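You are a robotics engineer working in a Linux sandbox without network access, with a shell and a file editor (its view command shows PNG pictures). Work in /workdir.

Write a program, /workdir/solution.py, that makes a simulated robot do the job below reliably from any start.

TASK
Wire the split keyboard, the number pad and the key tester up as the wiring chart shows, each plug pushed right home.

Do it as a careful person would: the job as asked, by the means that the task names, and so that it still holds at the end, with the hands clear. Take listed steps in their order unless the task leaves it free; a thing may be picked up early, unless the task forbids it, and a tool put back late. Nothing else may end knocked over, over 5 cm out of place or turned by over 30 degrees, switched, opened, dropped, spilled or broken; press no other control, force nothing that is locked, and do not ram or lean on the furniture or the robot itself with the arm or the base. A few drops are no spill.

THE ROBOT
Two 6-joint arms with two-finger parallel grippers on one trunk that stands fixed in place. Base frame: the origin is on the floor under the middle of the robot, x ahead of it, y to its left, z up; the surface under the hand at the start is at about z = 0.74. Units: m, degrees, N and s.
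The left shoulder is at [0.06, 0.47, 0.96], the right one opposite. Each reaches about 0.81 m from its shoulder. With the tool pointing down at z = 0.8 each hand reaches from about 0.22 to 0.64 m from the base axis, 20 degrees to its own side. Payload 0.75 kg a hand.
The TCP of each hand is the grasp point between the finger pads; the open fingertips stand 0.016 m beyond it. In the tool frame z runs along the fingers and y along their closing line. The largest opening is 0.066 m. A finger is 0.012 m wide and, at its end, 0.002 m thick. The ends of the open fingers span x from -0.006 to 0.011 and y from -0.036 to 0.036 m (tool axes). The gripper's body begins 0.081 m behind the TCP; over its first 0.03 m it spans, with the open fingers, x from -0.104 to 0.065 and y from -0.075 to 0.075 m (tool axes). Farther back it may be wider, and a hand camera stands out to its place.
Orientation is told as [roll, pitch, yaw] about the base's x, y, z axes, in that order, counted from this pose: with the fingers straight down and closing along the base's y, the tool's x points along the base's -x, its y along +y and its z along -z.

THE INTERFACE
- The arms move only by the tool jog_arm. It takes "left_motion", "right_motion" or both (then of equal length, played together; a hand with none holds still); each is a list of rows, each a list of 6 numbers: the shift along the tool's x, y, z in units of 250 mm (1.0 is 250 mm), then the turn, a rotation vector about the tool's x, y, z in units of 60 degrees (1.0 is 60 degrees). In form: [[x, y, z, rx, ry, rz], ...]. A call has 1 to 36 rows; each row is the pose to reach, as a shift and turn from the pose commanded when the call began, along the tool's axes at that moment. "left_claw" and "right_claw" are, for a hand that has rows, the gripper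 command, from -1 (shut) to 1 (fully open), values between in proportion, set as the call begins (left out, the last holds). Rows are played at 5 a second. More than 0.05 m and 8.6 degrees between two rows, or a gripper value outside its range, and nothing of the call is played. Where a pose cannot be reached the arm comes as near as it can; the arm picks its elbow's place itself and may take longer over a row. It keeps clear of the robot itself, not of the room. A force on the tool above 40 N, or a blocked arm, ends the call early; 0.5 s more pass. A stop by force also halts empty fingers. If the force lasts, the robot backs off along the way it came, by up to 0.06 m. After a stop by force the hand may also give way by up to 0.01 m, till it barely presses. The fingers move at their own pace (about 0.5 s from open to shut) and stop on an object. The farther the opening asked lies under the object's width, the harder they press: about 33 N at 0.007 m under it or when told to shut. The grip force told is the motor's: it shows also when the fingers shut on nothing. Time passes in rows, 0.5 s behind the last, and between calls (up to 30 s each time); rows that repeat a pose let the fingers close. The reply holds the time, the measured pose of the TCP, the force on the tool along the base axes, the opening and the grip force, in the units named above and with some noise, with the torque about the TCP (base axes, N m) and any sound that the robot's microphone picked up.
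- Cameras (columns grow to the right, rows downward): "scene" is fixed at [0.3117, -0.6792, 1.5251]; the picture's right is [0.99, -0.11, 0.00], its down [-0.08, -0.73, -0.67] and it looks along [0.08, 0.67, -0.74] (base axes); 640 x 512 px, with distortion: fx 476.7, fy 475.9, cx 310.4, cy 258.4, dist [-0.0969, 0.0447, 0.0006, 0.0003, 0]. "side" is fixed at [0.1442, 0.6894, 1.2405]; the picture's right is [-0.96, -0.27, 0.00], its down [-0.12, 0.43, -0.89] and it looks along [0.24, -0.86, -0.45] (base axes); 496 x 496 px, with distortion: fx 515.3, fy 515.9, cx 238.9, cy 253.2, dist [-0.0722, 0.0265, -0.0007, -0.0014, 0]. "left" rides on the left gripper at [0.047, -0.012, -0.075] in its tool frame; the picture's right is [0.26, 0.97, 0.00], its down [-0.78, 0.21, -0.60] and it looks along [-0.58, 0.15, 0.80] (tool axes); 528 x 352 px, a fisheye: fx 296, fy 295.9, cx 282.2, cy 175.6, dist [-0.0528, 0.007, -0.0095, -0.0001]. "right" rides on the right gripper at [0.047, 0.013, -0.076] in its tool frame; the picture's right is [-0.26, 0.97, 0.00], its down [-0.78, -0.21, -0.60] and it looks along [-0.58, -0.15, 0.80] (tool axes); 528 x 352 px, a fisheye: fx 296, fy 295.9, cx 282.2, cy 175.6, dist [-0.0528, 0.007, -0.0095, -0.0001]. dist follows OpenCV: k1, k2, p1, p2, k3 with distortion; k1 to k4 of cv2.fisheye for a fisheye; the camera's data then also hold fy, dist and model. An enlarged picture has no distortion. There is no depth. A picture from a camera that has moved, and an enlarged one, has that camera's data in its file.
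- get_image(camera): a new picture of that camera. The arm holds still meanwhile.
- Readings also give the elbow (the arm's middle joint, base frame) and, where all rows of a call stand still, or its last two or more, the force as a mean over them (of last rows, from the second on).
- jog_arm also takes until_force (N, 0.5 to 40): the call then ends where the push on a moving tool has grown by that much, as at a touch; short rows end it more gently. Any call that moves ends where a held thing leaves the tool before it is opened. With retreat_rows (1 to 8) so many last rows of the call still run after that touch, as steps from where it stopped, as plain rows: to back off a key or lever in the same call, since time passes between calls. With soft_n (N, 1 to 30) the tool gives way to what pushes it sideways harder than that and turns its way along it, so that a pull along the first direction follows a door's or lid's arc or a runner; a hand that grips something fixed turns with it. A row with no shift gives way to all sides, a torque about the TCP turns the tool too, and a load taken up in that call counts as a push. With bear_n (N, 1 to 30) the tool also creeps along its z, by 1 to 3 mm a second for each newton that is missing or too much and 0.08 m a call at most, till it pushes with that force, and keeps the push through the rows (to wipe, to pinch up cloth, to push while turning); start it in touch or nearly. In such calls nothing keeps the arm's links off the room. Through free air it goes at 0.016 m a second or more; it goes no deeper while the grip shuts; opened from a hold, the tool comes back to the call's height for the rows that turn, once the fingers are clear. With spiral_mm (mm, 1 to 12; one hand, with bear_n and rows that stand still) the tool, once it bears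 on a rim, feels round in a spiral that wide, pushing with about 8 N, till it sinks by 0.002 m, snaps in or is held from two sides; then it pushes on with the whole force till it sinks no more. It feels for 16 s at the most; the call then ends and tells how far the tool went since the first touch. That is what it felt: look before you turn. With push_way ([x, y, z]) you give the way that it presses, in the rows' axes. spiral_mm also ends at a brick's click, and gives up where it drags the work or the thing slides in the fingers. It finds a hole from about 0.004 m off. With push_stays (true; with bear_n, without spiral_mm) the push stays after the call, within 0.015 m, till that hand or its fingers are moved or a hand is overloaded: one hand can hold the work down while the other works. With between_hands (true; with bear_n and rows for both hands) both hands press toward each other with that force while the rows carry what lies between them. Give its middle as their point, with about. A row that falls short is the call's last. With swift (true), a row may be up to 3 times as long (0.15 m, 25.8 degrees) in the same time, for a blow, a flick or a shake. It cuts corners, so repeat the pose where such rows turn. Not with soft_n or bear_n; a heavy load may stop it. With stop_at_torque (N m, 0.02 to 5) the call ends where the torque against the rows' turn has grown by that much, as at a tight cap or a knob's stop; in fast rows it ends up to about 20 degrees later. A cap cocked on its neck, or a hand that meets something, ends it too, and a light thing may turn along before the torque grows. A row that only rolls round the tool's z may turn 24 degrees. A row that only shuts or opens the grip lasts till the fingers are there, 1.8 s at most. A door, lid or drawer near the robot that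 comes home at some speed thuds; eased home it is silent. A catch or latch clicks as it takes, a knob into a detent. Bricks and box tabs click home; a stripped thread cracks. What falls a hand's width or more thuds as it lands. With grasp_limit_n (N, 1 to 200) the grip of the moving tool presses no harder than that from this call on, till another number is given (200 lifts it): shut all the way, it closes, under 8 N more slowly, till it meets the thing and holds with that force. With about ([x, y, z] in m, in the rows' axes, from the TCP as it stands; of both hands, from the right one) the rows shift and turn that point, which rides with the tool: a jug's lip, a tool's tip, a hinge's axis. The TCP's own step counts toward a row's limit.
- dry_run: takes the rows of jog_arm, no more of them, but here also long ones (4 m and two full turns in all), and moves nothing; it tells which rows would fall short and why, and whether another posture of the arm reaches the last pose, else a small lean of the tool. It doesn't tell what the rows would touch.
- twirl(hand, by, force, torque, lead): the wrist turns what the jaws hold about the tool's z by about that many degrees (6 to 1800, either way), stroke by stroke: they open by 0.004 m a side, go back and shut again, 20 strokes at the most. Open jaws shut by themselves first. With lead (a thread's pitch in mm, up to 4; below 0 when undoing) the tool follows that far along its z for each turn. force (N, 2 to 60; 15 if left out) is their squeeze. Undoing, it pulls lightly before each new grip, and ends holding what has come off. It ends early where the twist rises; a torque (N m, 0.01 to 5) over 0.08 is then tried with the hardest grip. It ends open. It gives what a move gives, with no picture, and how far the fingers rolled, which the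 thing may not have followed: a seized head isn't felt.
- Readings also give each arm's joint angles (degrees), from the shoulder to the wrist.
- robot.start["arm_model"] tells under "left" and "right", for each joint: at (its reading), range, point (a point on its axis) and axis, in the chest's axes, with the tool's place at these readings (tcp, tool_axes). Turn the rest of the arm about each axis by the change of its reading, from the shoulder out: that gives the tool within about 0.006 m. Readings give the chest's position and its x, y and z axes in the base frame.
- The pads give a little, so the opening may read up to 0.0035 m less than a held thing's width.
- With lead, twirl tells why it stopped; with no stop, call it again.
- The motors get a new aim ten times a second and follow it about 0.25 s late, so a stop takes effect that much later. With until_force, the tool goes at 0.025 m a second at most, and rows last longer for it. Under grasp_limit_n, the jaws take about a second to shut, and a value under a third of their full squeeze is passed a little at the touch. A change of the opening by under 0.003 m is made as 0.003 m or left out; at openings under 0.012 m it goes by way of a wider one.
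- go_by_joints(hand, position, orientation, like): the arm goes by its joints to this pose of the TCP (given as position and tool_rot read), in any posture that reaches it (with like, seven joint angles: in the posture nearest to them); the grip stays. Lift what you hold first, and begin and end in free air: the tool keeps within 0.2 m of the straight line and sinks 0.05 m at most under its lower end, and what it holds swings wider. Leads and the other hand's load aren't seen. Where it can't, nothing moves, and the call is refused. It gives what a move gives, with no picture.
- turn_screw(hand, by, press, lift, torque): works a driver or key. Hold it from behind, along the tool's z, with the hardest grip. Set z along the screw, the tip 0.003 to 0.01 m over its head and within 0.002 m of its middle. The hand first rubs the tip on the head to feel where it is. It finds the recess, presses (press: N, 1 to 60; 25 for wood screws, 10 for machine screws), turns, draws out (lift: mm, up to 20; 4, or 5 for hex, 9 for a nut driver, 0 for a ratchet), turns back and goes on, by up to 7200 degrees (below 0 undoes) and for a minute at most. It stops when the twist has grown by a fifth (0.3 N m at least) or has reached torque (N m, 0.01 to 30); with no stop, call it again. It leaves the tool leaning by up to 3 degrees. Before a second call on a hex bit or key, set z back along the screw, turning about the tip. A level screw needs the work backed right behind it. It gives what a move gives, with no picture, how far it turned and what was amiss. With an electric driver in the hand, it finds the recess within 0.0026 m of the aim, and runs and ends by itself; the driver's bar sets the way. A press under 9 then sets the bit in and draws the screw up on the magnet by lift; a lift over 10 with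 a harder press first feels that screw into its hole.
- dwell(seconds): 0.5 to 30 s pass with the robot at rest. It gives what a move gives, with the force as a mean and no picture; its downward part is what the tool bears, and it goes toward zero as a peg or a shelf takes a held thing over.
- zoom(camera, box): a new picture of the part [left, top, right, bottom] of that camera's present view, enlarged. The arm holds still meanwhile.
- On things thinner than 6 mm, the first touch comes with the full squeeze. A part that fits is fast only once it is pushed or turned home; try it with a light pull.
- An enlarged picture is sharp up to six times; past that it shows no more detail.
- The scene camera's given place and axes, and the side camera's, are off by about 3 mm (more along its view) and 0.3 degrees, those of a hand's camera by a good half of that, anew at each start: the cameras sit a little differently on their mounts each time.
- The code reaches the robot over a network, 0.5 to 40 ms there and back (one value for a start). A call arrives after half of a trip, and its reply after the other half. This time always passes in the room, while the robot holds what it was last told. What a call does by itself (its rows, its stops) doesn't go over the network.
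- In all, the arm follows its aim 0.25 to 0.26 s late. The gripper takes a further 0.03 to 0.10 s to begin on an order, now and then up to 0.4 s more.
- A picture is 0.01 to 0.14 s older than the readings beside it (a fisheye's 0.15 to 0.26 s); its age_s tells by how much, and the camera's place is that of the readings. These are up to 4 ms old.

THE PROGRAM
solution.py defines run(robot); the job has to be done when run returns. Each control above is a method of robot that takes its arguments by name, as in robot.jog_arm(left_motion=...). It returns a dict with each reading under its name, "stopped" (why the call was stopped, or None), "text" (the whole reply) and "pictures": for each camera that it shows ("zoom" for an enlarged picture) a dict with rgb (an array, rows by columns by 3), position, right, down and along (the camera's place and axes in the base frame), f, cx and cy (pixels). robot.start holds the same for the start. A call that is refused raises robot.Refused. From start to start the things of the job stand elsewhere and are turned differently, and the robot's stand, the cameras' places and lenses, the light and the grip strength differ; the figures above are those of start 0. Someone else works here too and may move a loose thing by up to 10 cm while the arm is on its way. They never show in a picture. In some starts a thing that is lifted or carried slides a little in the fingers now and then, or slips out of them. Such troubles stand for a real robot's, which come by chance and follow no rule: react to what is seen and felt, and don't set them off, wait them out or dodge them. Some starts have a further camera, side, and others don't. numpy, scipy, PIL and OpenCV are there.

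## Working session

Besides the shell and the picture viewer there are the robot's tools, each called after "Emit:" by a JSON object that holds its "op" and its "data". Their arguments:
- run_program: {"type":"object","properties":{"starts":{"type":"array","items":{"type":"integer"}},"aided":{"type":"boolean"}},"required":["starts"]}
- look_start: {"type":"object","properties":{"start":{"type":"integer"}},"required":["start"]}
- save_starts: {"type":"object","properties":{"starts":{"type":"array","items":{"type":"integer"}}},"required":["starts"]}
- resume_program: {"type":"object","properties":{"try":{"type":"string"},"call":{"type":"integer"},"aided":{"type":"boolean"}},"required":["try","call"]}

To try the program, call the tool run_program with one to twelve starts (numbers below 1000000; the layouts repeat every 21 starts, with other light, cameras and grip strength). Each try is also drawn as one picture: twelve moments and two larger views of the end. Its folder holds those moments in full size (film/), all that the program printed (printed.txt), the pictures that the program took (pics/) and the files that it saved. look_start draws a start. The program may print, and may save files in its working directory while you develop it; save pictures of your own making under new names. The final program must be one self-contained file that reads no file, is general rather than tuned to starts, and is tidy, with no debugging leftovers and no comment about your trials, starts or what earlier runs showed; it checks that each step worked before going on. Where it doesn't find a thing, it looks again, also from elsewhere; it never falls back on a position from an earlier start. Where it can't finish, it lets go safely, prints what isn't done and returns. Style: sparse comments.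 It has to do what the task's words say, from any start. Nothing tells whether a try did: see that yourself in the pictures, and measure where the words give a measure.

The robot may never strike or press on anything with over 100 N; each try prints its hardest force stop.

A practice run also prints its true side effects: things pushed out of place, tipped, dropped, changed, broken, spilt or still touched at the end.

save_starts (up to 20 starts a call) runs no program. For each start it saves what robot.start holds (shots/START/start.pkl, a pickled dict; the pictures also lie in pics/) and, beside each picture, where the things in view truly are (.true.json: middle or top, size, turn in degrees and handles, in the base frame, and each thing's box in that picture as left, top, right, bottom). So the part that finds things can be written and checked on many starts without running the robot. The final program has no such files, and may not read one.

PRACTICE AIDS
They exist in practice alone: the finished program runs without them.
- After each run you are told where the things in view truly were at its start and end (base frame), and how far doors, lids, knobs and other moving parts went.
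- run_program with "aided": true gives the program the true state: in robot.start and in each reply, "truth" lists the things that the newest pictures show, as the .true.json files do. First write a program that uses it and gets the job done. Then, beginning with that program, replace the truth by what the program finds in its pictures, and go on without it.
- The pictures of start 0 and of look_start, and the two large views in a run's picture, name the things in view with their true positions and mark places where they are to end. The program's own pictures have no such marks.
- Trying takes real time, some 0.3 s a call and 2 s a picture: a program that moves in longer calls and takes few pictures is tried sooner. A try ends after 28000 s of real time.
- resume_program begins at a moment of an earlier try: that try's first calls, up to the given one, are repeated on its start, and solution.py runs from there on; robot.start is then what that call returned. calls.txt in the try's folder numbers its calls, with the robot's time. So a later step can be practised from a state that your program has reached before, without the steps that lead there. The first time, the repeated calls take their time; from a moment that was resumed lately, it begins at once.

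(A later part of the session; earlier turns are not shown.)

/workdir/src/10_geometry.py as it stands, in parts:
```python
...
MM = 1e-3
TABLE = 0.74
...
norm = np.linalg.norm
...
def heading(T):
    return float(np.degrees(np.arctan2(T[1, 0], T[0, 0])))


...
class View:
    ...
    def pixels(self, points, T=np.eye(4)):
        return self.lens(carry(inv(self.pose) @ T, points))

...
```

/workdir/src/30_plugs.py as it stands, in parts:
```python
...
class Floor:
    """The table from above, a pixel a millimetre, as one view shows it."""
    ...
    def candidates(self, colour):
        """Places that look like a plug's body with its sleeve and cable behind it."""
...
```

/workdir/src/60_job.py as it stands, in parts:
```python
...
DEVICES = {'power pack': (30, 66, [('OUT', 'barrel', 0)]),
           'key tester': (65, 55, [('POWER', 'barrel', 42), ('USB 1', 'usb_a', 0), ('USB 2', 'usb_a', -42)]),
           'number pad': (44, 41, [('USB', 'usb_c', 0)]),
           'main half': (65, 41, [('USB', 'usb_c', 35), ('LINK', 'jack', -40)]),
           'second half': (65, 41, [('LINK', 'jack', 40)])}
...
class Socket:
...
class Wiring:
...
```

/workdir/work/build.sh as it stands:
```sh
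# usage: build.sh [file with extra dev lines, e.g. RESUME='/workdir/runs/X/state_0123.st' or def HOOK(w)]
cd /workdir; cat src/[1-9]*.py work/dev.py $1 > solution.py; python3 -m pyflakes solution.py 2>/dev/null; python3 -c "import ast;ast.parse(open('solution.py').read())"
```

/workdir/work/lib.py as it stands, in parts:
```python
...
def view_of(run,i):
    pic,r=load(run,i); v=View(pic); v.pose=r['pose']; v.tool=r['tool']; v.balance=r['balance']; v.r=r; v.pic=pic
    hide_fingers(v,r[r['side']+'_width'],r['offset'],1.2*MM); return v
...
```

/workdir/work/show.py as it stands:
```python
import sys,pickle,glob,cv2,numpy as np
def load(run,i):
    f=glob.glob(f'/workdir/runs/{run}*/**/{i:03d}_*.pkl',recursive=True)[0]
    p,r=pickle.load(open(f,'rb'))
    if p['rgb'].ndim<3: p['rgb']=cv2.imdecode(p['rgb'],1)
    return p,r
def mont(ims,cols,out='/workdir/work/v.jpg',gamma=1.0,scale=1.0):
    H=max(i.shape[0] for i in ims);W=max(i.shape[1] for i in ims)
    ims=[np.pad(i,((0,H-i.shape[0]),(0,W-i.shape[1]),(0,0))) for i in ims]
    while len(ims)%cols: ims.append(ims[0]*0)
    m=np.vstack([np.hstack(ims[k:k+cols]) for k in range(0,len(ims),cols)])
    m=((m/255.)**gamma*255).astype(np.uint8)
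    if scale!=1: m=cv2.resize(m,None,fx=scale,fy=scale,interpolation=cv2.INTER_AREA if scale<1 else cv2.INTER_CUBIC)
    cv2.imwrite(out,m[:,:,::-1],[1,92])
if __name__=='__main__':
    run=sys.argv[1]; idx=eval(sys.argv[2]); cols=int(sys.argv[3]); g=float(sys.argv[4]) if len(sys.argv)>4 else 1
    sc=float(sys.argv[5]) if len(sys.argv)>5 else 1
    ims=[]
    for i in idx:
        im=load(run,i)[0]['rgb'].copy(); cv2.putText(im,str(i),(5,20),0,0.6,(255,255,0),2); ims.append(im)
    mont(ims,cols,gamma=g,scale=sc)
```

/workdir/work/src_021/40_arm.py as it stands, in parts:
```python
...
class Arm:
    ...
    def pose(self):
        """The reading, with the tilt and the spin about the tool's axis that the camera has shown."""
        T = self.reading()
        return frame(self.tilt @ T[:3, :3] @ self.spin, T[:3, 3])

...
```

```bash
cd /workdir; sh work/build.sh; cat work/sum.py; cat src/40_arm.py
```

```text
import sys,re,glob
for run in sys.argv[1:]:
  for d in sorted(glob.glob(f'/workdir/runs/{run}*')):
    print('==',d.split('/')[-1]); line='';pic=0;last=None;ent=0;rep=0
    out=[]
    for l in open(d+'/log.txt'):
        w=l.split()
        if not w: continue
        n=[float(x) for x in re.findall(r'-?\d+\.?\d*',l[l.find('['):])] if '[' in l else []
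        if w[0]=='pic': pic=int(w[1])
        elif w[0]=='JOB':
            out.append(line)
            name=l[4:l.find('[')].strip() if '[' in l else l[4:].strip()
            line='%d %s'%(pic,name)+(' (%d,%d|%d) %s'%(n[0],n[1],n[5],' '.join(w[-5:-1])) if n else '')
        elif w[0]=='SHIFT': line+=' SHIFT(%s %s %s %s)'%(w[1][0],w[2],w[3],w[4][0])
        elif w[0]=='DRAG': line+=' DRAG(%s)'%w[1][0]
        elif w[0]=='lay': line+=' lay(%d,%d|%d)'%(n[0],n[1],n[3])
        elif w[0]=='missed': line+=' MISS'
        elif w[0]=='enter': ent+=1
        elif w[0]=='strands': line+=(' land%+d/%s'%(float(w[2]),w[3]) if abs(float(w[2]))>1 or int(w[3])>50 else '')+(' roll%d/%d'%(n[0],n[1]) if abs(n[0])>9 or abs(n[1])>9 else ''); ent=0
        elif w[0]=='down' and (abs(n[1])>3 or abs(n[2])>4.2): line+=' down%s'%n[:3]
        elif w[0]=='grip': line+=' g'+w[1]
        elif w[0]=='pressed': line+=' e%d P%s%s'%(ent,w[1],'' if n[3] else '(miss %s)'%n[:3])
        elif w[0]=='check':
            f=[float(x) for x in l[:l.find('[')].split()[-3:]]
            line+=' c%.1f'%-n[3] if f[1]>=0.6 and f[2]>=0.6 else ' c?'
        elif w[0]=='SETBACK': line+=' !!'+' '.join(w[1:])
        elif 'heard' in l and 'heard: snap\n' not in l: line+=' <%s@%d>'%(l[l.find('heard')+7:].strip()[:30],pic)
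        elif 'stopped in' in l: line+=' <STOP@%d %s>'%(pic,l[l.find('hand)')+6:][:22] if 'force on' not in l else re.search(r'limit at (\d+)',l).group(1)+'N')
    out.append(line)
    for l in out[:40]:
        if l: print(l[:330])
    if len(out)>40: print('...',len(out),out[-1][:200])


JOINTS = [0, 1, 3, 4, 5, 6]
STIFFNESS = np.degrees([1.35, 5.0, 4.0, 1.15, 2.35, 1.0])  # N m a radian
PAD = np.array([2.5, 0, 11.0]) * MM
PAD_GIVE = 1.1 * MM
WIDE_OPEN = 0.066


def tool_axes(pitch=0.0, yaw=0.0):
    return euler(0, pitch, yaw) @ FINGERS_DOWN


class Arm:
    """One arm. A joint lags its command by sag + or - friction; both are learnt from free moves and fed forward."""

    def __init__(self, rig, side):
        self.rig, self.side = rig, side
        self.sign = 1 if side == 'left' else -1
        model, chest = rig.reply['arm_model'][side], np.array(rig.reply['chest position'])
        self.q0 = np.radians(model['at'])[JOINTS]
        self.limits = np.radians(model['range'])[JOINTS]
        self.pivots = np.array(model['point'])[JOINTS] + chest
        self.axes = unit(np.array(model['axis'])[JOINTS])
        self.home = frame(Rotation.from_matrix(np.array(model['tool_axes']).T).as_matrix(), model['tcp'] + chest)
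        self.command, self.aim, self.anchored = self.reading(), self.q0.copy(), False
        self.lag = np.radians([[0, 0.2], [-1.0, 0.7], [-0.6, 0.35], [0, 0.25], [0, 0.2], [0, 0.35]])
        self.doubt = np.array([np.diag(np.radians([0.6, 0.2])**2)] * 6)
        self.tilt, self.spin = EYE, EYE

    def value(self, name):
        return self.rig.reply[f'{self.side}_{name}']

    def reading(self):
        return frame(euler(*self.value('tool_rot')) @ FINGERS_DOWN, self.value('position'))

    def pose(self):
        """The reading, with the tilt and the spin about the tool's axis that the camera has shown."""
        T = self.reading()
        return frame(self.tilt @ T[:3, :3] @ self.spin, T[:3, 3])

    def as_read(self, T):
        return frame(self.tilt.T @ T[:3, :3] @ self.spin.T, T[:3, 3])

    def correct(self, turn):
        """Takes in that the hand is truly turned by this much more, about the base's axes."""
        R = turned(turn) @ self.pose()[:3, :3]
        self.spin = self.spin @ turned(UP * turn[2] / R[2, 2])
        self.tilt = R @ (self.reading()[:3, :3] @ self.spin).T

    def forward(self, q):
        T, axes, pivots = np.eye(4), [], []
        for axis, pivot, angle in zip(self.axes, self.pivots, q - self.q0):
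            axes.append(T[:3, :3] @ axis)
            pivots.append(carry(T, pivot))
            R = turned(axis * angle)
            T = T @ frame(R, pivot - R @ pivot)
        T = T @ self.home
        return T, np.vstack([np.cross(axes, T[:3, 3] - pivots).T, np.transpose(axes)])

    def solve(self, T, q):
        q = q.copy()
        for _ in range(40):
            here, J = self.forward(q)
            miss = np.r_[T[:3, 3] - here[:3, 3], cv2.Rodrigues(T[:3, :3] @ here[:3, :3].T)[0].ravel()]
            if np.abs(miss).max() < 2e-5:
                break
            step = np.linalg.solve(J.T @ J + 1e-5 * np.eye(6), J.T @ miss)
            q += step * min(1, 0.3 / np.abs(step).max())
            q[2] = max(q[2], 0.1)
        return q

    def joints(self):
        return self.solve(self.reading(), np.radians(self.value('joint angles'))[JOINTS])

    def strain(self, goal):
        """How near a goal is to a stretched elbow, a straight wrist or a joint's end; infinite where it is out of reach."""
        T = self.as_read(goal)
        q = self.solve(T, self.q0)
        _, _, elbow, forearm, wrist, _ = np.degrees(q)
        room = np.degrees(np.minimum(q - self.limits[:, 0], self.limits[:, 1] - q)).min()
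        if norm(gap(self.forward(q)[0], T)) > 1e-3 or room < 2.5 or elbow < 18 or wrist < 8 or abs(forearm) > 100:
            return np.inf
        return (max(0, 42 - elbow) / 12)**2 + (max(0, 26 - wrist) / 8)**2 + (max(0, 8 - room) / 3)**2

    def play(self, poses, claw=None, rest=3, pace=0.04):
        """Runs the command through these poses and lets the arm come to rest; False if it ended early."""
        path = [self.command]
        for T in poses:
            start, step = path[-1], gap(path[-1], T)
            count = int(max(norm(step[:3]) / pace, np.degrees(norm(step[3:])) / 7)) + 1
            path += [stepped(start, step * (k + 1) / count) for k in range(count)]
        path = path[1:] + path[-1:] * rest
        grip = {} if claw is None else {self.side + '_claw': float(np.clip(2 * claw / WIDE_OPEN - 1, -1, 1))}
        for k in range(0, len(path), 36):
            part = path[k:k + 36]
            rows = [(gap(self.command, T) / np.repeat([0.25, np.pi / 3], 3)).tolist() for T in part]
            reply = self.rig.call('jog_arm', **{self.side + '_motion': rows}, **grip)
            short = re.search(r'out of reach.*?row (\d+)', reply['text'])
            self.command = self.reading() if reply['stopped'] else part[int(short[1]) - 1 if short else -1]
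            if reply['stopped'] or short:
                self.anchored = False
                return False
        return True

    def grip(self, opening):
        self.play([self.command], claw=opening, rest=2)

    def learn(self, before, way):
        q = self.joints()
        lead, moved = self.aim - q, q - before
        travel = norm(moved[:3])
        if np.abs(lead - self.lag[:, 0] - way * self.lag[:, 1]).max() > np.radians(2.5):
            self.anchored = False
            return
        for j in range(6):
            self.doubt[j] += np.diag(np.radians([0.05, 0.015])**2 + (travel * np.array([0.02, 0.002]))**2)
            h = np.array([1.0, way[j]])
            surprise = lead[j] - h @ self.lag[j]
            if way[j] and (moved[j] * way[j] > np.radians(0.08) or surprise * way[j] > 0):
                gain = self.doubt[j] @ h / (h @ self.doubt[j] @ h + np.radians(0.1)**2)
                self.lag[j] += gain * np.clip(surprise, -0.02, 0.02)
                self.doubt[j] -= np.outer(gain, h @ self.doubt[j])
        self.lag[:, 1] = np.clip(self.lag[:, 1], np.radians(0.08), np.radians(2))

    def step(self, goal, via=(), force=None, **options):
        """Moves to a goal. With force, the move is in touch, and the pads press with that force on top of it."""
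        q = start = self.joints()
        path = []
        for T in via:
            q = self.solve(self.as_read(T), q)
            path.append(self.forward(q + self.lag[:, 0])[0])
        end = self.solve(self.as_read(goal), q)
        way = np.sign(end - q) * (np.abs(end - q) > np.radians([0.05, 0.05, 0.05, 0.15, 0.15, 0.15]))
        self.aim = end + self.lag[:, 0] + way * self.lag[:, 1]
        if force is not None:
            T, J = self.forward(end)
            self.aim += J.T @ np.r_[force, np.cross(T[:3, :3] @ PAD, force)] / STIFFNESS
        done = self.play(path + [self.forward(self.aim)[0]], **options)
        if done and force is None and not via and norm(end - start) < 0.5:
            self.learn(start, way)
        return done

    def nudge(self, point, goal, learn=True):
        """Brings a point of the tool to a goal with the three big joints, while the wrist stays as it is."""
        q = self.joints()
        T, J = self.forward(q)
        here = carry(self.pose(), point)
        need = np.linalg.solve(J[:3, :3] + np.cross(J[3:, :3].T, here - T[:3, 3]).T, goal - here)
        way = np.r_[np.sign(need) * (np.abs(need) > np.radians(0.025)), 0, 0, 0]
        self.aim = q + np.r_[need, 0, 0, 0] + self.lag[:, 0] + way * self.lag[:, 1]
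        done = self.play([self.forward(self.aim)[0]])
        if done and learn:
            self.learn(q, way)
        return done

    def anchor(self, goal):
        """Goes to a pose in free air by the joints, after which the command is known outright."""
        try:
            self.rig.call('go_by_joints', hand=self.side, position=goal[:3, 3].tolist(),
                          orientation=angles(goal[:3, :3] @ FINGERS_DOWN).tolist(),
                          like=np.insert(np.degrees(self.solve(goal, self.q0)), 2, 0).tolist())
        except self.rig.robot.Refused:
            return
        self.command, self.anchored = goal, not self.rig.reply['stopped']
```

Emit:
{"op": "run_program", "data": {"starts": [22,24,27,30], "aided": true}}

```text
start 22: the program ran to its end; ended at 650 s after 535 calls; force stops 0; side effects: none; picture: runs/023_start22/film.png
truly, at the start (base frame, m): red cable middle [0.317, 0.312, 0.744]; red plug middle [0.391, 0.384, 0.745], turned -73.0 degrees; red plug middle [0.423, 0.296, 0.745], turned -72.0 degrees; yellow cable middle [0.333, 0.3, 0.743]; yellow plug middle [0.432, 0.341, 0.744], turned -96.0 degrees; yellow plug middle [0.42, 0.241, 0.744], turned -94.0 degrees; blue cable middle [0.301, 0.138, 0.742]; blue plug middle [0.441, 0.163, 0.744], turned -121.0 degrees; blue plug middle [0.341, 0.002, 0.744], turned -121.0 degrees; green cable middle [0.279, -0.249, 0.743]; green plug middle [0.365, -0.182, 0.745], turned -80.0 degrees; green plug middle [0.383, -0.28, 0.745], turned -80.0 degrees; power pack middle [0.544, 0.345, 0.773], turned -86.0 degrees; key tester middle [0.538, 0.223, 0.767], turned -91.0 degrees; main keyboard half middle [0.536, -0.056, 0.761], turned -90.0 degrees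; number pad middle [0.537, 0.079, 0.761], turned -87.0 degrees
truly, at the end (base frame, m): red cable middle [0.407, 0.268, 0.762]; red plug middle [0.486, 0.346, 0.768], turned -90.0 degrees; red plug middle [0.486, 0.265, 0.768], turned -90.0 degrees; yellow cable middle [0.397, 0.149, 0.754]; yellow plug middle [0.486, 0.181, 0.768], turned -90.0 degrees; yellow plug middle [0.485, 0.079, 0.755], turned -90.0 degrees; blue cable middle [0.389, 0.1, 0.748]; blue plug middle [0.486, 0.223, 0.768], turned -90.0 degrees; blue plug middle [0.484, -0.022, 0.755], turned -90.0 degrees; green cable middle [0.392, -0.134, 0.747]; green plug middle [0.488, -0.097, 0.755], turned -90.0 degrees; green plug middle [0.488, -0.173, 0.755], turned -90.0 degrees; power pack middle [0.549, 0.346, 0.773], turned -90.0 degrees; key tester middle [0.549, 0.223, 0.767], turned -90.0 degrees; second keyboard half middle [0.549, -0.214, 0.761], turned -90.0 degrees; number pad middle [0.549, 0.079, 0.761], turned -90.0 degrees

start 24: the program ran to its end; ended at 769 s after 616 calls; force stops 0; side effects: none; picture: runs/023_start24/film.png
truly, at the start (base frame, m): red cable middle [0.372, 0.125, 0.743]; red plug middle [0.471, 0.165, 0.745], turned -95.0 degrees; red plug middle [0.462, 0.066, 0.745], turned -95.0 degrees; yellow cable middle [0.34, 0.048, 0.744]; yellow plug middle [0.421, 0.121, 0.744], turned -74.0 degrees; yellow plug middle [0.441, 0.022, 0.744], turned -76.0 degrees; blue cable middle [0.354, -0.124, 0.742]; blue plug middle [0.447, -0.017, 0.744], turned -82.0 degrees; blue plug middle [0.471, -0.204, 0.744], turned -82.0 degrees; green cable middle [0.337, -0.328, 0.743]; green plug middle [0.408, -0.245, 0.745], turned -68.0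 degrees; green plug middle [0.445, -0.338, 0.745], turned -68.0 degrees; main keyboard half middle [0.598, -0.153, 0.761], turned -90.0 degrees; number pad middle [0.591, -0.018, 0.761], turned -97.0 degrees; second keyboard half middle [0.579, -0.313, 0.761], turned -91.0 degrees; key tester middle [0.582, 0.132, 0.767], turned -85.0 degrees
truly, at the end (base frame, m): red cable middle [0.448, 0.19, 0.754]; red plug middle [0.536, 0.254, 0.768], turned -88.0 degrees; red plug middle [0.536, 0.174, 0.768], turned -89.0 degrees; yellow cable middle [0.458, 0.07, 0.753]; yellow plug middle [0.536, 0.091, 0.768], turned -90.0 degrees; yellow plug middle [0.535, -0.021, 0.755], turned -91.0 degrees; blue cable middle [0.439, 0.009, 0.751]; blue plug middle [0.536, 0.133, 0.768], turned -90.0 degrees; blue plug middle [0.535, -0.118, 0.755], turned -90.0 degrees; green cable middle [0.442, -0.232, 0.747]; green plug middle [0.538, -0.193, 0.755], turned -90.0 degrees; green plug middle [0.538, -0.273, 0.755], turned -90.0 degrees; second keyboard half middle [0.599, -0.313, 0.761], turned -90.0 degrees; power pack middle [0.599, 0.254, 0.773], turned -90.0 degrees; main keyboard half middle [0.599, -0.153, 0.761], turned -90.0 degrees; key tester middle [0.599, 0.133, 0.767], turned -90.0 degrees

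start 27: the program ran to its end; ended at 1197 s after 965 calls; force stops 1, the hardest at 40 N; side effects: none; picture: runs/023_start27/film.png
truly, at the start (base frame, m): red cable middle [0.353, 0.301, 0.743]; red plug middle [0.453, 0.338, 0.745], turned -97.0 degrees; red plug middle [0.441, 0.239, 0.745], turned -97.0 degrees; yellow cable middle [0.355, 0.155, 0.743]; yellow plug middle [0.454, 0.196, 0.744], turned -96.0 degrees; yellow plug middle [0.443, 0.096, 0.744], turned -96.0 degrees; blue cable middle [0.328, -0.004, 0.742]; blue plug middle [0.466, 0.03, 0.744], turned -118.0 degrees; blue plug middle [0.377, -0.136, 0.744], turned -118.0 degrees; green cable middle [0.35, -0.272, 0.743]; green plug middle [0.452, -0.235, 0.745], turned -98.0 degrees; green plug middle [0.438, -0.334, 0.745], turned -98.0 degrees; main keyboard half middle [0.583, -0.099, 0.761], turned -88.0 degrees; number pad middle [0.598, 0.036, 0.761], turned -90.0 degrees; second keyboard half middle [0.578, -0.258, 0.761], turned -87.0 degrees; key tester middle [0.579, 0.167, 0.767], turned -93.0 degrees
truly, at the end (base frame, m): red cable middle [0.442, 0.254, 0.754]; red plug middle [0.536, 0.299, 0.768], turned -90.0 degrees; red plug middle [0.536, 0.208, 0.768], turned -90.0 degrees; yellow cable middle [0.443, 0.086, 0.751]; yellow plug middle [0.536, 0.125, 0.768], turned -90.0 degrees; yellow plug middle [0.534, 0.037, 0.755], turned -90.0 degrees; blue cable middle [0.432, 0.06, 0.749]; blue plug middle [0.536, 0.167, 0.768], turned -90.0 degrees; blue plug middle [0.534, -0.053, 0.755], turned -90.0 degrees; green cable middle [0.509, -0.154, 0.766]; green plug middle [0.535, -0.128, 0.755], turned -89.0 degrees; green plug middle [0.538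, -0.218, 0.755], turned -92.0 degrees; power pack middle [0.599, 0.299, 0.773], turned -90.0 degrees; second keyboard half middle [0.599, -0.258, 0.761], turned -90.0 degrees; key tester middle [0.599, 0.167, 0.767], turned -90.0 degrees
Not done: the green plug is not home in main half LINK.

start 30: the program ran to its end; ended at 633 s after 532 calls; force stops 1, the hardest at 40 N; side effects: none; picture: runs/023_start30/film.png
truly, at the start (base frame, m): red cable middle [0.342, 0.295, 0.743]; red plug middle [0.427, 0.359, 0.745], turned -81.0 degrees; red plug middle [0.443, 0.261, 0.745], turned -81.0 degrees; yellow cable middle [0.332, 0.163, 0.743]; yellow plug middle [0.425, 0.216, 0.744], turned -88.0 degrees; yellow plug middle [0.427, 0.116, 0.744], turned -88.0 degrees; blue cable middle [0.272, 0.023, 0.742]; blue plug middle [0.402, 0.079, 0.744], turned -109.0 degrees; blue plug middle [0.341, -0.1, 0.744], turned -109.0 degrees; green cable middle [0.337, -0.27, 0.743]; green plug middle [0.428, -0.211, 0.745], turned -84.0 degrees; green plug middle [0.437, -0.31, 0.745], turned -84.0 degrees; power pack middle [0.523, 0.36, 0.773], turned -84.0 degrees; key tester middle [0.543, 0.229, 0.767], turned -88.0 degrees; main keyboard half middle [0.543, -0.058, 0.761], turned -93.0 degrees; second keyboard half middle [0.548, -0.213, 0.761], turned -90.0 degrees
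truly, at the end (base frame, m): red cable middle [0.392, 0.316, 0.754]; red plug middle [0.486, 0.359, 0.767], turned -90.0 degrees; red plug middle [0.486, 0.273, 0.768], turned -89.0 degrees; yellow cable middle [0.393, 0.139, 0.751]; yellow plug middle [0.486, 0.189, 0.768], turned -90.0 degrees; yellow plug middle [0.485, 0.086, 0.755], turned -90.0 degrees; blue cable middle [0.39, 0.105, 0.752]; blue plug middle [0.486, 0.231, 0.768], turned -90.0 degrees; blue plug middle [0.485, -0.025, 0.755], turned -90.0 degrees; green cable middle [0.392, -0.135, 0.747]; green plug middle [0.488, -0.099, 0.755], turned -90.0 degrees; green plug middle [0.488, -0.173, 0.755], turned -90.0 degrees; power pack middle [0.549, 0.359, 0.773], turned -90.0 degrees; key tester middle [0.549, 0.231, 0.767], turned -90.0 degrees; second keyboard half middle [0.549, -0.213, 0.761], turned -90.0 degrees; number pad middle [0.549, 0.086, 0.761], turned -90.0 degrees
```

```bash
cd /workdir; python3 work/sum.py 023
```

```text
== 023_start22
25 key tester USB 1 (450,166|-28) 2.52 left -16 0.0 g14.7 e3 P21 c-0.1
41 main half USB (353,0|-29) 2.65 right -16 0.0 g11.8 e5 P18 c-0.2
58 number pad USB (430,250|-2) 2.73 left -12 0.1 g11.8 e5 P21 c-0.1
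74 key tester POWER (431,306|39) 2.46 left -16 0.0 g9.9 e4 P21 c0.2
88 key tester USB 2 (428,331|59) 2.33 left -16 0.0 g14.9 e3 P18 c-0.1
102 power pack OUT (372,352|68) 2.32 left -16 0.0 g9.9 e2 P21 c0.2
113 main half LINK (368,-175|10) 2.68 right -12 0.1 g9.0 e2 P21 c0.1
124 second half LINK (388,-278|-48) 2.71 right -16 0.0 g9.0 e1 P21 c0.3 c0.2 c0.2 c0.0 c-0.1 c-0.1 c0.1 c0.1 c0.2
== 023_start24
26 power pack OUT (480,164|-4) 2.65 left -16 0.0 g9.9 e2 P18 c0.5
40 key tester USB 2 (434,126|9) 2.72 left -16 0.0 g14.9 e3 P18 c-0.1
55 key tester POWER (470,58|-39) 2.60 left -16 0.0 g9.7 e2 P18 c0.4
69 key tester USB 1 (453,-15|9) 2.46 left -24 1.3 g14.8 e3 P18 c0.1
83 number pad USB (454,6|-52) 2.59 right -28 inf SHIFT(y 0 -16 F) g11.9 lay(451,-10|0)
88 number pad USB (448,-5|-29) 2.62 right -28 inf SHIFT(y 0 -16 F) g11.9 lay(476,13|0)
93 number pad USB (465,19|-13) 2.61 right -28 inf SHIFT(y 0 -16 F) g11.9 lay(451,-4|0)
99 number pad USB (448,1|-24) 2.61 right -28 inf SHIFT(y 0 -16 F) g11.9 lay(476,19|0)
104 number pad USB (466,25|-7) 2.61 right -36 2.9 g11.9 e5 P18 c-0.0
119 main half USB (462,-167|-46) 2.45 right -16 0.0 g11.9 e4 P18 c-0.1
133 main half LINK (416,-246|18) 2.34 right -12 0.3 g8.8 e2 P21 c0.2
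145 second half LINK (458,-344|-31) 2.60 right -16 0.0 g8.8 e2 P24 c0.3 c0.6 c0.4 c0.0 c-0.1 c-0.1 c-0.1 c0.2 c0.3
== 023_start27
26 key tester USB 2 (460,175|-7) 2.65 left -16 0.0 g14.8 e7 P14 c-0.1
47 number pad USB (469,56|-6) 2.62 left -24 0.0 g11.8 e4 P18 c-0.1
70 power pack OUT (468,316|-9) 2.66 left -12 0.1 g9.8 <STOP@79 40N> e2 P30(miss [4.2, -1.4, 0.2]) c5.8
81 again power pack OUT 5.966685282671153 g9.8 e2 P21 c0.2
96 key tester POWER (443,218|-12) 2.57 left -12 0.1 g9.9 e2 P18 c0.8
117 main half USB (385,-139|-26) 2.60 right -16 0.0 g11.9 e4 P18 c-0.2
133 key tester USB 1 (538,-89|-4) 2.27 left 0 inf DRAG(b) g1.3
145 key tester USB 1 (507,-26|-12) 2.23 left -28 1.2 land-12/124 down[-3.5, 3.3, 28.4] g0.0 !!the blue plug was not gripped cleanly
159 main half LINK (455,-234|-10) 2.60 right -16 0.0 !!main half LINK is not as it was
184 second half LINK (443,-338|-6) 2.63 right -8 0.3 g9.0 e2 P24 c0.2
205 main half LINK (493,-224|-51) 2.39 right -20 0.0 land-30/7 down[-3.5, 11.1, 2.6] g9.0 e2 P27 c3.0
219 again main half LINK 3.06163348421878 c3.0 !!the green plug does not show from near by
223 again main half LINK 3.082169494771398 c3.0 !!the green plug does not show from near by
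227 again main half LINK 3.06021088597867 g8.8 <STOP@231  the arm was blocked; > e2 P30(miss [10.5, 0.7, -0.5]) c3.2
234 key tester USB 1 (465,13|-31) 2.08 left -20 0.0 land+12/426 !!the blue plug lies under a cable
245 key tester USB 1 (468,17|-32) 2.12 left -12 0.0 DRAG(b) g2.0
249 key tester USB 1 (406,5|-5) 2.63 left -12 0.0 g14.8 e3 P18 c-0.0 c0.2 c0.9 c-0.0 c-0.1 c-0.1 c1.5 c1.6 c3.3 c0.2
270 again main half USB 2.161721304397841 g11.9 <STOP@273  the arm was blocked; > <STOP@273  the arm was blocked; > <STOP@273  the arm was blocked; > e3 P30(miss [4.7, -0.7, 0.3]) c-0.1 c0.4 c0.8 c-0.1 c-0.1 c-0.1 c-0.1 c3.3 c0.2
== 023_start30
25 power pack OUT (440,352|7) 2.64 left -8 0.3 g10.0 <STOP@36 40N> e3 P30 c0.7
40 key tester POWER (449,246|0) 2.72 left -12 0.1 g10.0 e3 P18 c0.2
54 key tester USB 2 (430,203|0) 2.62 left -16 0.0 g15.0 e5 P27 c-0.1
71 key tester USB 1 (410,62|-18) 2.49 left -16 0.0 g15.0 e2 P18 c-0.1
85 number pad USB (433,103|2) 2.70 left -16 0.0 g12.0 e4 P15 c-0.1
99 main half USB (343,-91|-69) 2.62 right -16 0.0 g12.0 e4 P18 c-0.1
113 main half LINK (434,-201|5) 2.71 right -12 0.1 g9.0 e2 P21 c0.2
125 second half LINK (443,-305|-40) 2.58 right -16 0.0 g9.0 e2 P18 c0.2 c0.7 c0.2 c-0.1 c-0.1 c-0.1 c-0.1 c0.3 c0.2
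```

View /workdir/runs/023_start27/film.png

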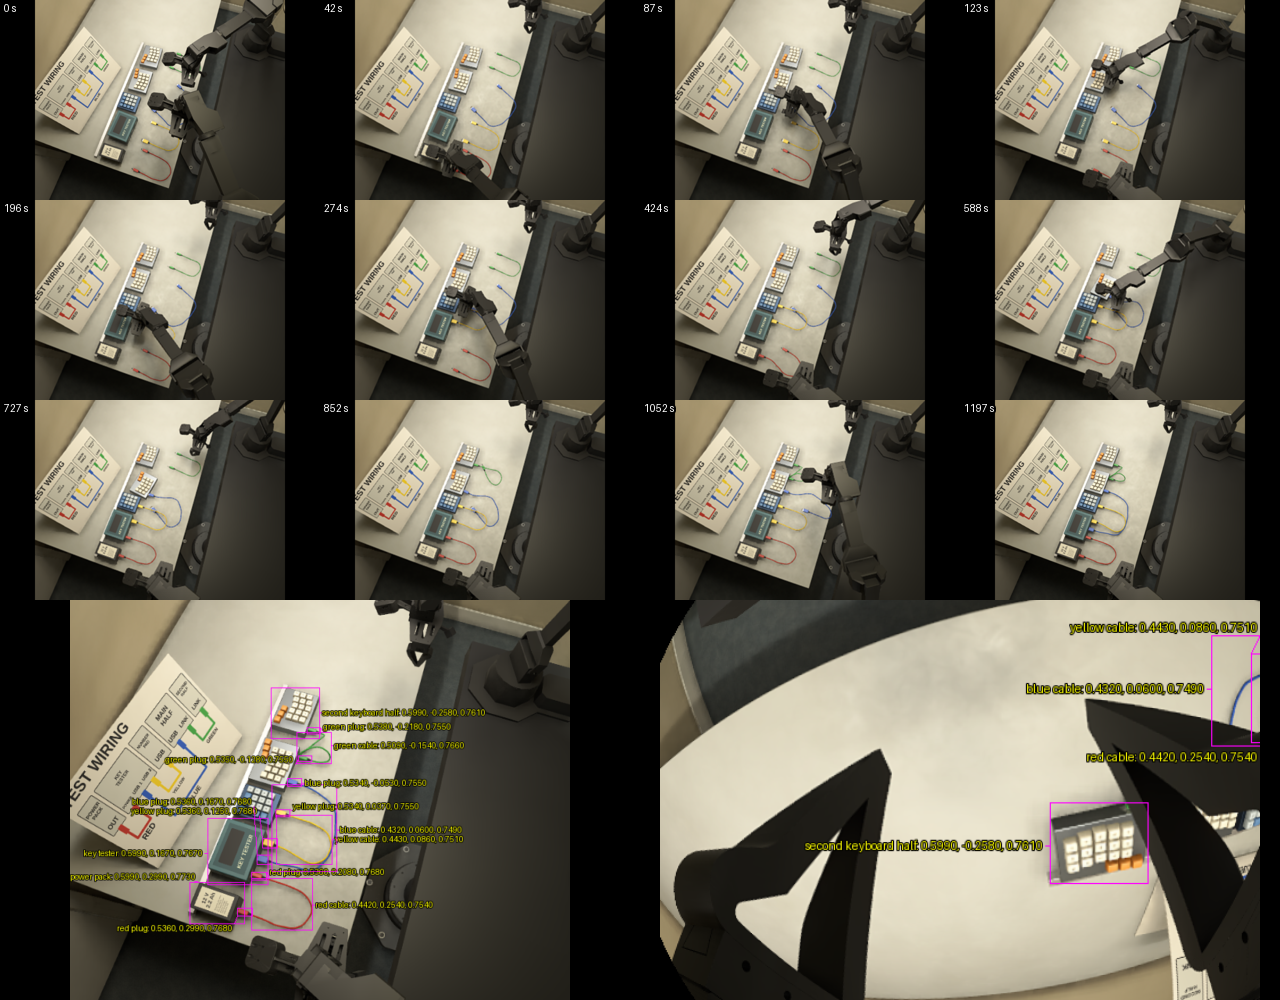

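```bash
cd /workdir; grep -n "" runs/023_start27/log.txt | awk -F: '/pic 126 /{f=1} /pic 160 /{f=0} f' | cut -c1-200 | head -120
```

```text
469:pic 126 call 448 t 536
470:  hand [-8.7 0.9 18.4] [-1. 15.1 -0.3] 0.87
471:  enter 0 [0. 0.] [-0.9 1.6 -0.3] [-5. -3.4 0.5]
472:pic 127 call 450 t 537
473:  hand [-8.7 0.9 18.4] [-1. 15.1 -0.2] 0.89
474:  enter 3 [-0.8 0. ] [0.3 1.2 -0.2] [-7.5 -2.2 1. ]
475:pic 128 call 452 t 539
476:  hand [-8.7 0.9 18.4] [-1. 15.1 -0.2] 0.87
477:  enter 4 [-1.4 0. ] [0.6 0.8 -0.2] [-9.9 -2.3 0.6]
478:pic 129 call 454 t 540
479:  hand [-8.8 0.9 18.3] [-1. 15. -0.2] 0.87
480:  enter 7 [-1.8 0. ] [1.4 0. -0.2] [-13.1 -2.6 0.6]
481:   [456 jog_arm t=542.9] heard: snap
482:  pressed 18 [6.7 -0.9 0. ] 1
483:pic 130 call 463 t 550
484:  check main half USB 0.87 1.00 0.88 [0.8 -0.3 -0.8] [0.2 -0.2 0. ] 0.00
485:ROUND 6 call 463
486:pic 131 call 467 t 558
487:  plug blue usb_a [538.8 -89.6 742.7] [-0.4 2.3 -4.5] 1.74 0.55
488:  plug blue usb_a [468.1 6.3 743. ] [0.3 -0.3 -29.2] 1.40 0.60
489:pic 132 call 470 t 565
490:  plug green jack [455.9 -234.1 740.5] [0.4 3.3 -8.3] 1.75 0.96
491:pic 133 call 472 t 567
492:  plug green jack [442.4 -338.1 739.4] [4.9 3.9 -6.7] 1.71 0.98
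493:  order [('yellow', 'blue')] key tester USB 1 5.4 main half LINK 5.5 second half LINK 7.1
494:JOB key tester USB 1 [538.8 -89.6 742.7] [-0.4 2.3 -4.5] 2.27 left 0 inf 0
495:DRAG blue
496:pic 134 call 474 t 571
497:  pull 3.2 [492. -60.6 743. ] 3.7369003728260566 [-57.5 55.6 0. ]
498:pic 135 call 476 t 573
499:pic 136 call 478 t 575
500:  down [0.8 0.2 1.9] [-2.2 -2. 1.3]
501:  lower [0.7 0.4 0.7] [-1.8 -1. 1.4]
502:  grip 1.3 33.3
503:ROUND 7 call 488
504:pic 137 call 492 t 598
505:  plug blue usb_a [462.5 10. 742.4] [0.7 -0.6 -31.2] 1.39 0.60
506:  plug blue usb_a [554.1 -25.8 745.1] [0.1 0.7 -92.9] 1.33 0.54
507:  plug blue usb_a [558.7 60.9 744.9] [0.4 1.7 85.6] 1.31 0.51
508:pic 138 call 495 t 605
509:  plug green jack [455.9 -234.3 740.3] [-4.2 3.4 -9.5] 1.68 0.95
510:pic 139 call 497 t 607
511:  plug green jack [442.2 -337.1 740.2] [3.5 4.4 -7.1] 1.75 0.98
512:pic 140 call 499 t 609
513:pic 141 call 501 t 611
514:pic 142 call 503 t 614
515:pic 143 call 505 t 617
516:pic 144 call 507 t 619
517:  plug blue usb_a [465.2 14.7 742.9] [-0.3 1. -32.2] 1.25 0.51
518:pic 145 call 510 t 625
519:  plug blue usb_a [507.4 -26.7 741.3] [0.2 1.9 -12. ] 1.70 0.55
520:  order [('yellow', 'blue')] key tester USB 1 5.4 main half LINK 5.5 second half LINK 7.1
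521:JOB key tester USB 1 [507.4 -26.7 741.3] [0.2 1.9 -12. ] 2.23 left -28 1.2 0
522:pic 146 call 513 t 632
523:    cand usb_a [549.4 169.5 766.5] [1.2 0. -0.4] 0.86 1.00 0.93 1.00
524:  sockets usb_a [549.4 169.  766.6] -0.4 [0.8 1. 0. ] 4.5
525:pic 147 call 516 t 635
526:pic 148 call 518 t 637
527:  plug blue usb_a [532.8 -37.5 729. ] [4.4 -3.2 -16.8] 1.52 0.59
528:  plug blue usb_a [477.1 26.1 740.6] [25.4 1.1 -11.3] 1.19 0.34
529:pic 149 call 520 t 640
530:  plug blue usb_a [528.8 -36.9 739.9] [1.7 0.5 -17.4] 1.35 0.54
531:pic 150 call 522 t 642
532:  plug blue usb_a [534.1 -38.7 738.7] [-3.7 -0.3 -17.2] 1.40 0.59
533:  strands 1082 -12.0 124 [-3.7 -0.3 -17.2]
534:  down [-3.5 3.3 28.4] [-14.8 13.3 30.5]
535:  grip 0.0 22.8
536:SETBACK the blue plug was not gripped cleanly
537:ROUND 8 call 533
538:pic 151 call 537 t 660
539:  plug blue usb_a [460.8 6. 742.5] [1. -0.4 -33.2] 1.38 0.60
540:  plug blue usb_a [557. 57.1 745.1] [-0.3 -0.5 81. ] 1.35 0.40
541:  plug blue usb_a [554.3 -29.4 744.8] [0.3 0.3 -91.3] 1.32 0.53
542:pic 152 call 540 t 666
543:  plug green jack [455.7 -234.1 740.5] [-4.1 3.3 -10.2] 1.69 0.95
544:pic 153 call 542 t 669
545:  plug green jack [442.8 -336.8 739.9] [-0.4 4.1 -7.9] 1.61 0.97
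546:pic 154 call 544 t 670
547:pic 155 call 546 t 672
548:pic 156 call 548 t 675
549:pic 157 call 550 t 678
550:pic 158 call 552 t 680
551:pic 159 call 555 t 686
552:  plug blue usb_a [513.9 -33.8 745.1] [-0.5 -0.9 -1.5] 1.73 0.58
553:  order [('yellow', 'blue')] key tester USB 1 7.4 main half LINK 5.5 second half LINK 7.1
554:JOB main half LINK [455.7 -234.1 740.5] [-4.1 3.3 -10.2] 2.60 right -16 0.0 0
```

```bash
cd /workdir; python3 work/show.py 023_start27 "[114,115,116,131,132,133,134,135,136]" 3 0.8 0.75
```

```text
(no output)
```

View /workdir/work/v.jpg

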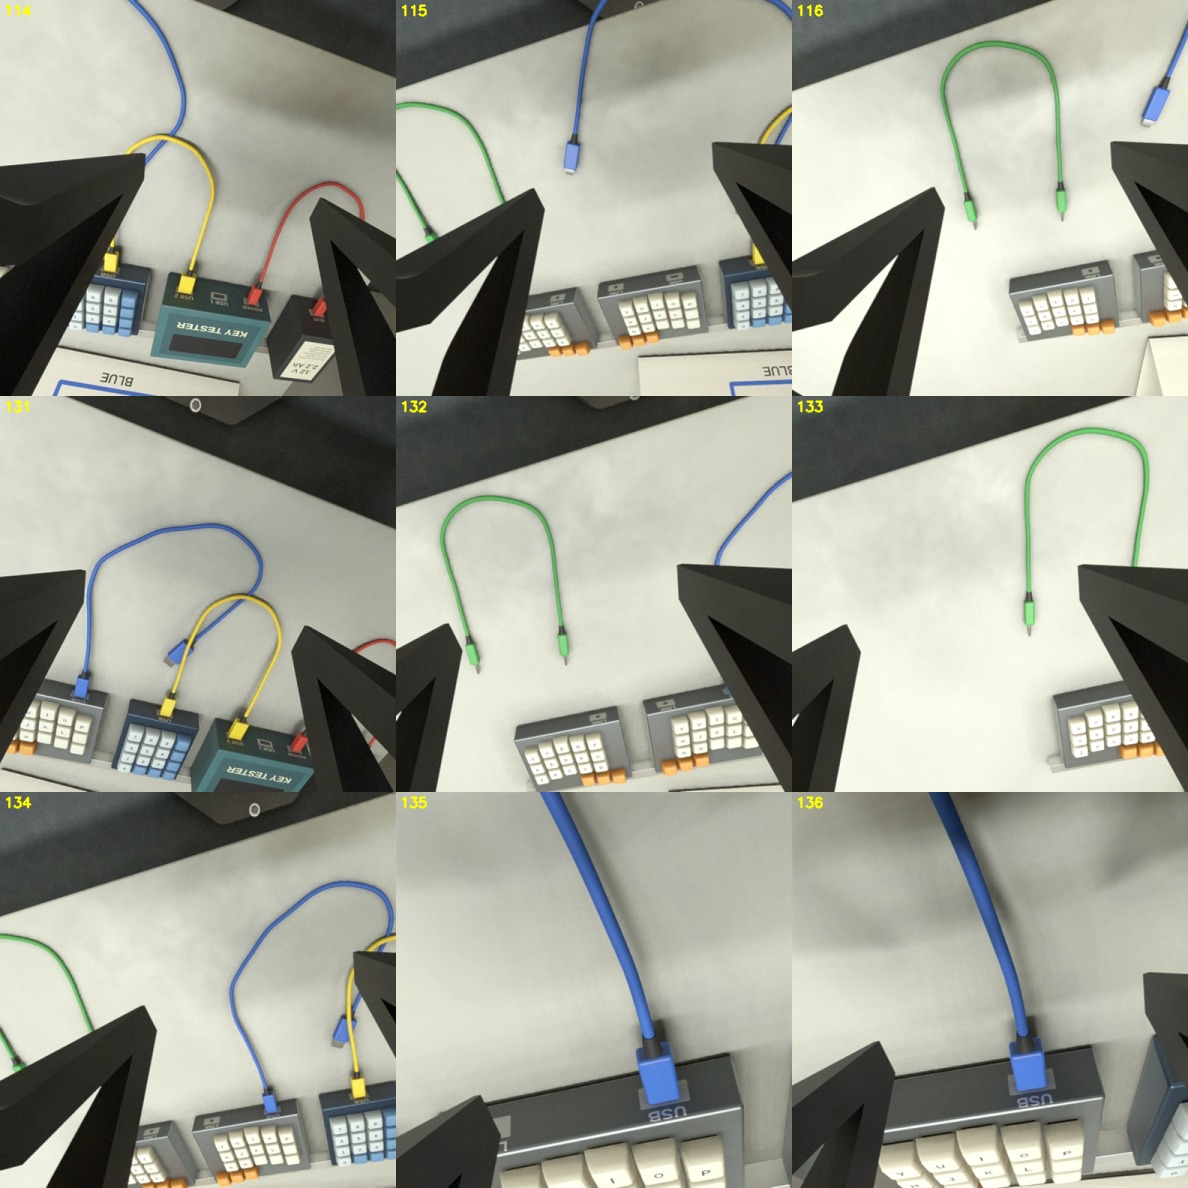

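```bash
cd /workdir/work; cat > t1.py <<'EOF'
from t_plan import *
run='023_start27'
S=pickle.load(open(f'/workdir/runs/{run}/state_0463.st','rb'))
w=Wiring.__new__(Wiring)
w.sockets=[Socket(device, *entry) for device, (_, _, entries) in DEVICES.items() for entry in entries]
for s,v in zip(w.sockets,S['s']): vars(s).update(v); print(s.name,s.state,s.pose[:3,3]*1e3)
v=view_of(run,131)
print(v.tool[:3,3], v.pose[:3,3])
for y in (0,0.18):
  f=Floor(v,(0.21,y-0.14),(0.558,y+0.14),TABLE+0.005)
  c=f.candidates('blue')
  s=w.sockets[5]
  seat,scale=v.pixels([-13*MM,0,0],s.pose),v.scale(s.pose)
  print(seat,scale,v.f)
  for sc,T in c: print(sc,T[:3,3]*1e3,heading(T),v.pixels([-13*MM,0,0],T),norm(v.pixels([-13*MM,0,0],T)-seat)/scale)
EOF
python3 t1.py; cat ../src/10_geometry.py
```

```text
power pack OUT 2 [551.2255 301.3877 768.3135]
key tester POWER 2 [550.8759 209.791  768.1373]
key tester USB 1 0 [550.6648 165.8249 766.8853]
key tester USB 2 2 [549.982  124.777  767.6661]
number pad USB 2 [550.1035  35.4253 753.5496]
main half USB 2 [546.7481 -58.7921 753.5348]
main half LINK 0 [ 546.8156 -133.259   753.5711]
second half LINK 0 [ 546.2961 -213.302   753.5588]
[ 0.3202 -0.0187  0.9927] [ 0.281  -0.0334  1.0722]
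[138.6223 407.1003] 1.1556374037980428 [461.4 461.4]
1.7273437976837158 [540.9288 -89.3589 745.    ] -6.000000000000001 [106.6634 389.4718] 31.582979078121376
1.3994184732437134 [466.5172   2.3588 745.    ] -36.0 [238.8346 341.2885] 103.74395236150914
1.0866808891296387 [504.3391 -77.3013 745.    ] 138.0 [110.6624 376.5275] 35.85044739619747
1.0816841125488281 [561.2876 -27.8761 745.    ] -66.0 [184.8883 429.2781] 44.39697680058065
0.976779580116272 [551.6609 -77.3013 745.    ] 42.0 [107.5227 402.8409] 27.16248730058737
[138.6223 407.1003] 1.1556374037980428 [461.4 461.4]
import re
from collections import Counter
from functools import lru_cache
from itertools import permutations, product

import cv2
import numpy as np
from scipy.ndimage import gaussian_filter1d
from scipy.spatial.transform import Rotation

MM = 1e-3
TABLE = 0.74
EYE = np.eye(3)
UP = EYE[2]
FINGERS_DOWN = np.diag([-1.0, 1.0, -1.0])
inv = np.linalg.inv
norm = np.linalg.norm


def frame(R=EYE, p=(0, 0, 0)):
    T = np.eye(4)
    T[:3, :3], T[:3, 3] = R, p
    return T


def shift(x=0.0, y=0.0, z=0.0):
    return frame(p=(x, y, z))


def turned(vector):
    return cv2.Rodrigues(np.array(vector, float))[0]


def turn_of(R):
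    return Rotation.from_matrix(R).as_rotvec()


def euler(roll=0.0, pitch=0.0, yaw=0.0):
    return Rotation.from_euler('xyz', [roll, pitch, yaw], degrees=True).as_matrix()


def angles(T):
    return Rotation.from_matrix(T[:3, :3]).as_euler('xyz', degrees=True)


def heading(T):
    return float(np.degrees(np.arctan2(T[1, 0], T[0, 0])))


def level(T):
    return frame(euler(yaw=heading(T)), T[:3, 3])


def carry(T, points):
    return np.asarray(points, float) @ T[:3, :3].T + T[:3, 3]


def gap(A, B):
    """Shift and turn from A to B, in A's axes."""
    D = inv(A) @ B
    return np.r_[D[:3, 3], turn_of(D[:3, :3])]


def stepped(T, step):
    return T @ frame(turned(step[3:]), step[:3])


def spread(mm, degrees):
    return np.r_[np.ones(3) * mm * MM, np.ones(3) * np.radians(degrees)]


def unit(v):
    return v / (norm(v, axis=-1, keepdims=True) + 1e-12)


def sample(image, uv, outside=0.0):
    uv = uv.astype(np.float32)
    return cv2.remap(image, uv[..., 0], uv[..., 1], cv2.INTER_LINEAR, borderValue=(outside,) * 3)


class View:
    """A picture with its camera. pose is the camera's frame: x right, y down, z along."""

    def __init__(self, picture):
        self.rgb = np.asarray(picture['rgb'], np.float32)
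        self.size = np.array(self.rgb.shape[1::-1])
        axes = np.array([picture['right'], picture['down'], picture['along']], float).T
        self.pose = frame(Rotation.from_matrix(axes).as_matrix(), picture['position'])
        self.f = np.array([picture['f'], picture.get('fy', picture['f'])], float)
        self.centre = np.array([picture['cx'], picture['cy']], float)
        self.model, self.dist = picture.get('model'), picture.get('dist')
        self.hidden = np.zeros(self.rgb.shape[:2], np.uint8)

    def lens(self, points):
        x, y, z = np.moveaxis(np.asarray(points, float), -1, 0)
        k = self.dist
        if self.model == 'fisheye':
            r = np.hypot(x, y) + 1e-12
            a = np.minimum(np.arctan2(r, z), 1.15)
            gain = a * (1 + k[0] * a**2 + k[1] * a**4 + k[2] * a**6 + k[3] * a**8) / r
            x, y = x * gain, y * gain
        else:
            z = np.maximum(z, MM)
            x, y = x / z, y / z
            if self.model and k is not None:
                r = np.minimum(x * x + y * y, 1.0)
                gain = 1 + k[0] * r + k[1] * r**2 + k[4] * r**3
                x, y = (x * gain + 2 * k[2] * x * y + k[3] * (r + 2 * x * x),
                        y * gain + 2 * k[3] * x * y + k[2] * (r + 2 * y * y))
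        return np.stack([x, y], -1) * self.f + self.centre

    def pixels(self, points, T=np.eye(4)):
        return self.lens(carry(inv(self.pose) @ T, points))

    def scale(self, T):
        """Pixels a millimetre at T."""
        return self.f[0] * MM / max(carry(inv(self.pose), T[:3, 3])[2], 0.02)

    def hide(self, outline, margin=0, mask=None):
        mask = self.hidden if mask is None else mask
        hull = cv2.convexHull(np.clip(outline, -5000, 5000).round().astype(np.int32))
        cv2.fillConvexPoly(mask, hull, 1)
        if margin >= 1:
            cv2.polylines(mask, [hull], True, 1, int(2 * margin))

    def shows(self, uv, mask=None):
        mask = self.hidden if mask is None else mask
        inside = ((uv >= 3) & (uv <= self.size - 4)).all(-1)
        ij = np.clip(uv.round(), 0, self.size - 1).astype(int)
        return inside & (mask[ij[..., 1], ij[..., 0]] == 0)


def find_edges(image, uv, normals, reach):
    """Where the image falls most steeply along each normal: offset (px) and height of the fall."""
    step = 0.5
    offsets = np.arange(-reach - 4, reach + 4.01, step)
    profile = sample(image, uv[:, None] + normals[:, None] * offsets[:, None], np.nan)
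    slope = -np.nan_to_num(gaussian_filter1d(profile, 1.1 / step, axis=1, order=1, truncate=3)) / step
    favour = np.where(np.abs(offsets) <= reach, 1 - 0.4 * (offsets / reach)**2, 0)
    k = np.clip((slope * favour).argmax(1), 1, len(offsets) - 2)
    rows = np.arange(len(k))
    for _ in range(2):
        k = np.clip(k + np.stack([slope[rows, k + d] for d in (-1, 0, 1)]).argmax(0) - 1, 1, len(offsets) - 2)
    a, b, c = (slope[rows, k + d] for d in (-1, 0, 1))
    peak = (b >= a) & (b >= c) & (b > 0)
    return offsets[k] + step * np.clip(0.5 * (a - c) / (a - 2 * b + c - 1e-9), -1, 1), 3.5 * b * peak


def fit_pose(view, T, match, reaches, prior, leeway):
    """Moves T till its outline lies on the edges that match(T, reach) finds; gives T and the share that fits."""
    share = 0.0
    for reach in reaches:
        points, found, normals, good = match(T, reach)
        if good.sum() < 10:
            return T, 0.0
        points, found, normals = points[good], found[good], normals[good]
        tolerance = max(0.6, reach / 4)
        for k in range(5):
            here = view.pixels(points, T)
            miss = ((found - here) * normals).sum(1)
            J = np.stack([((view.pixels(points, stepped(T, 1e-6 * e)) - here) * normals).sum(1) / 1e-6
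                          for e in np.eye(6)], 1)
            width = tolerance * (3, 2, 1, 1, 1)[k]
            weight = 1 / (1 + (miss / width)**2)**2 / (1.5 * tolerance)**2
            H = J.T @ (J * weight[:, None]) + np.diag(leeway**-2.0)
            T = stepped(T, np.linalg.solve(H, J.T @ (weight * miss) + gap(T, prior) / leeway**2))
        miss = ((found - view.pixels(points, T)) * normals).sum(1)
        share = (np.abs(miss) < max(1.0, 0.12 * view.scale(T))).sum() / len(good)
    return T, share
```

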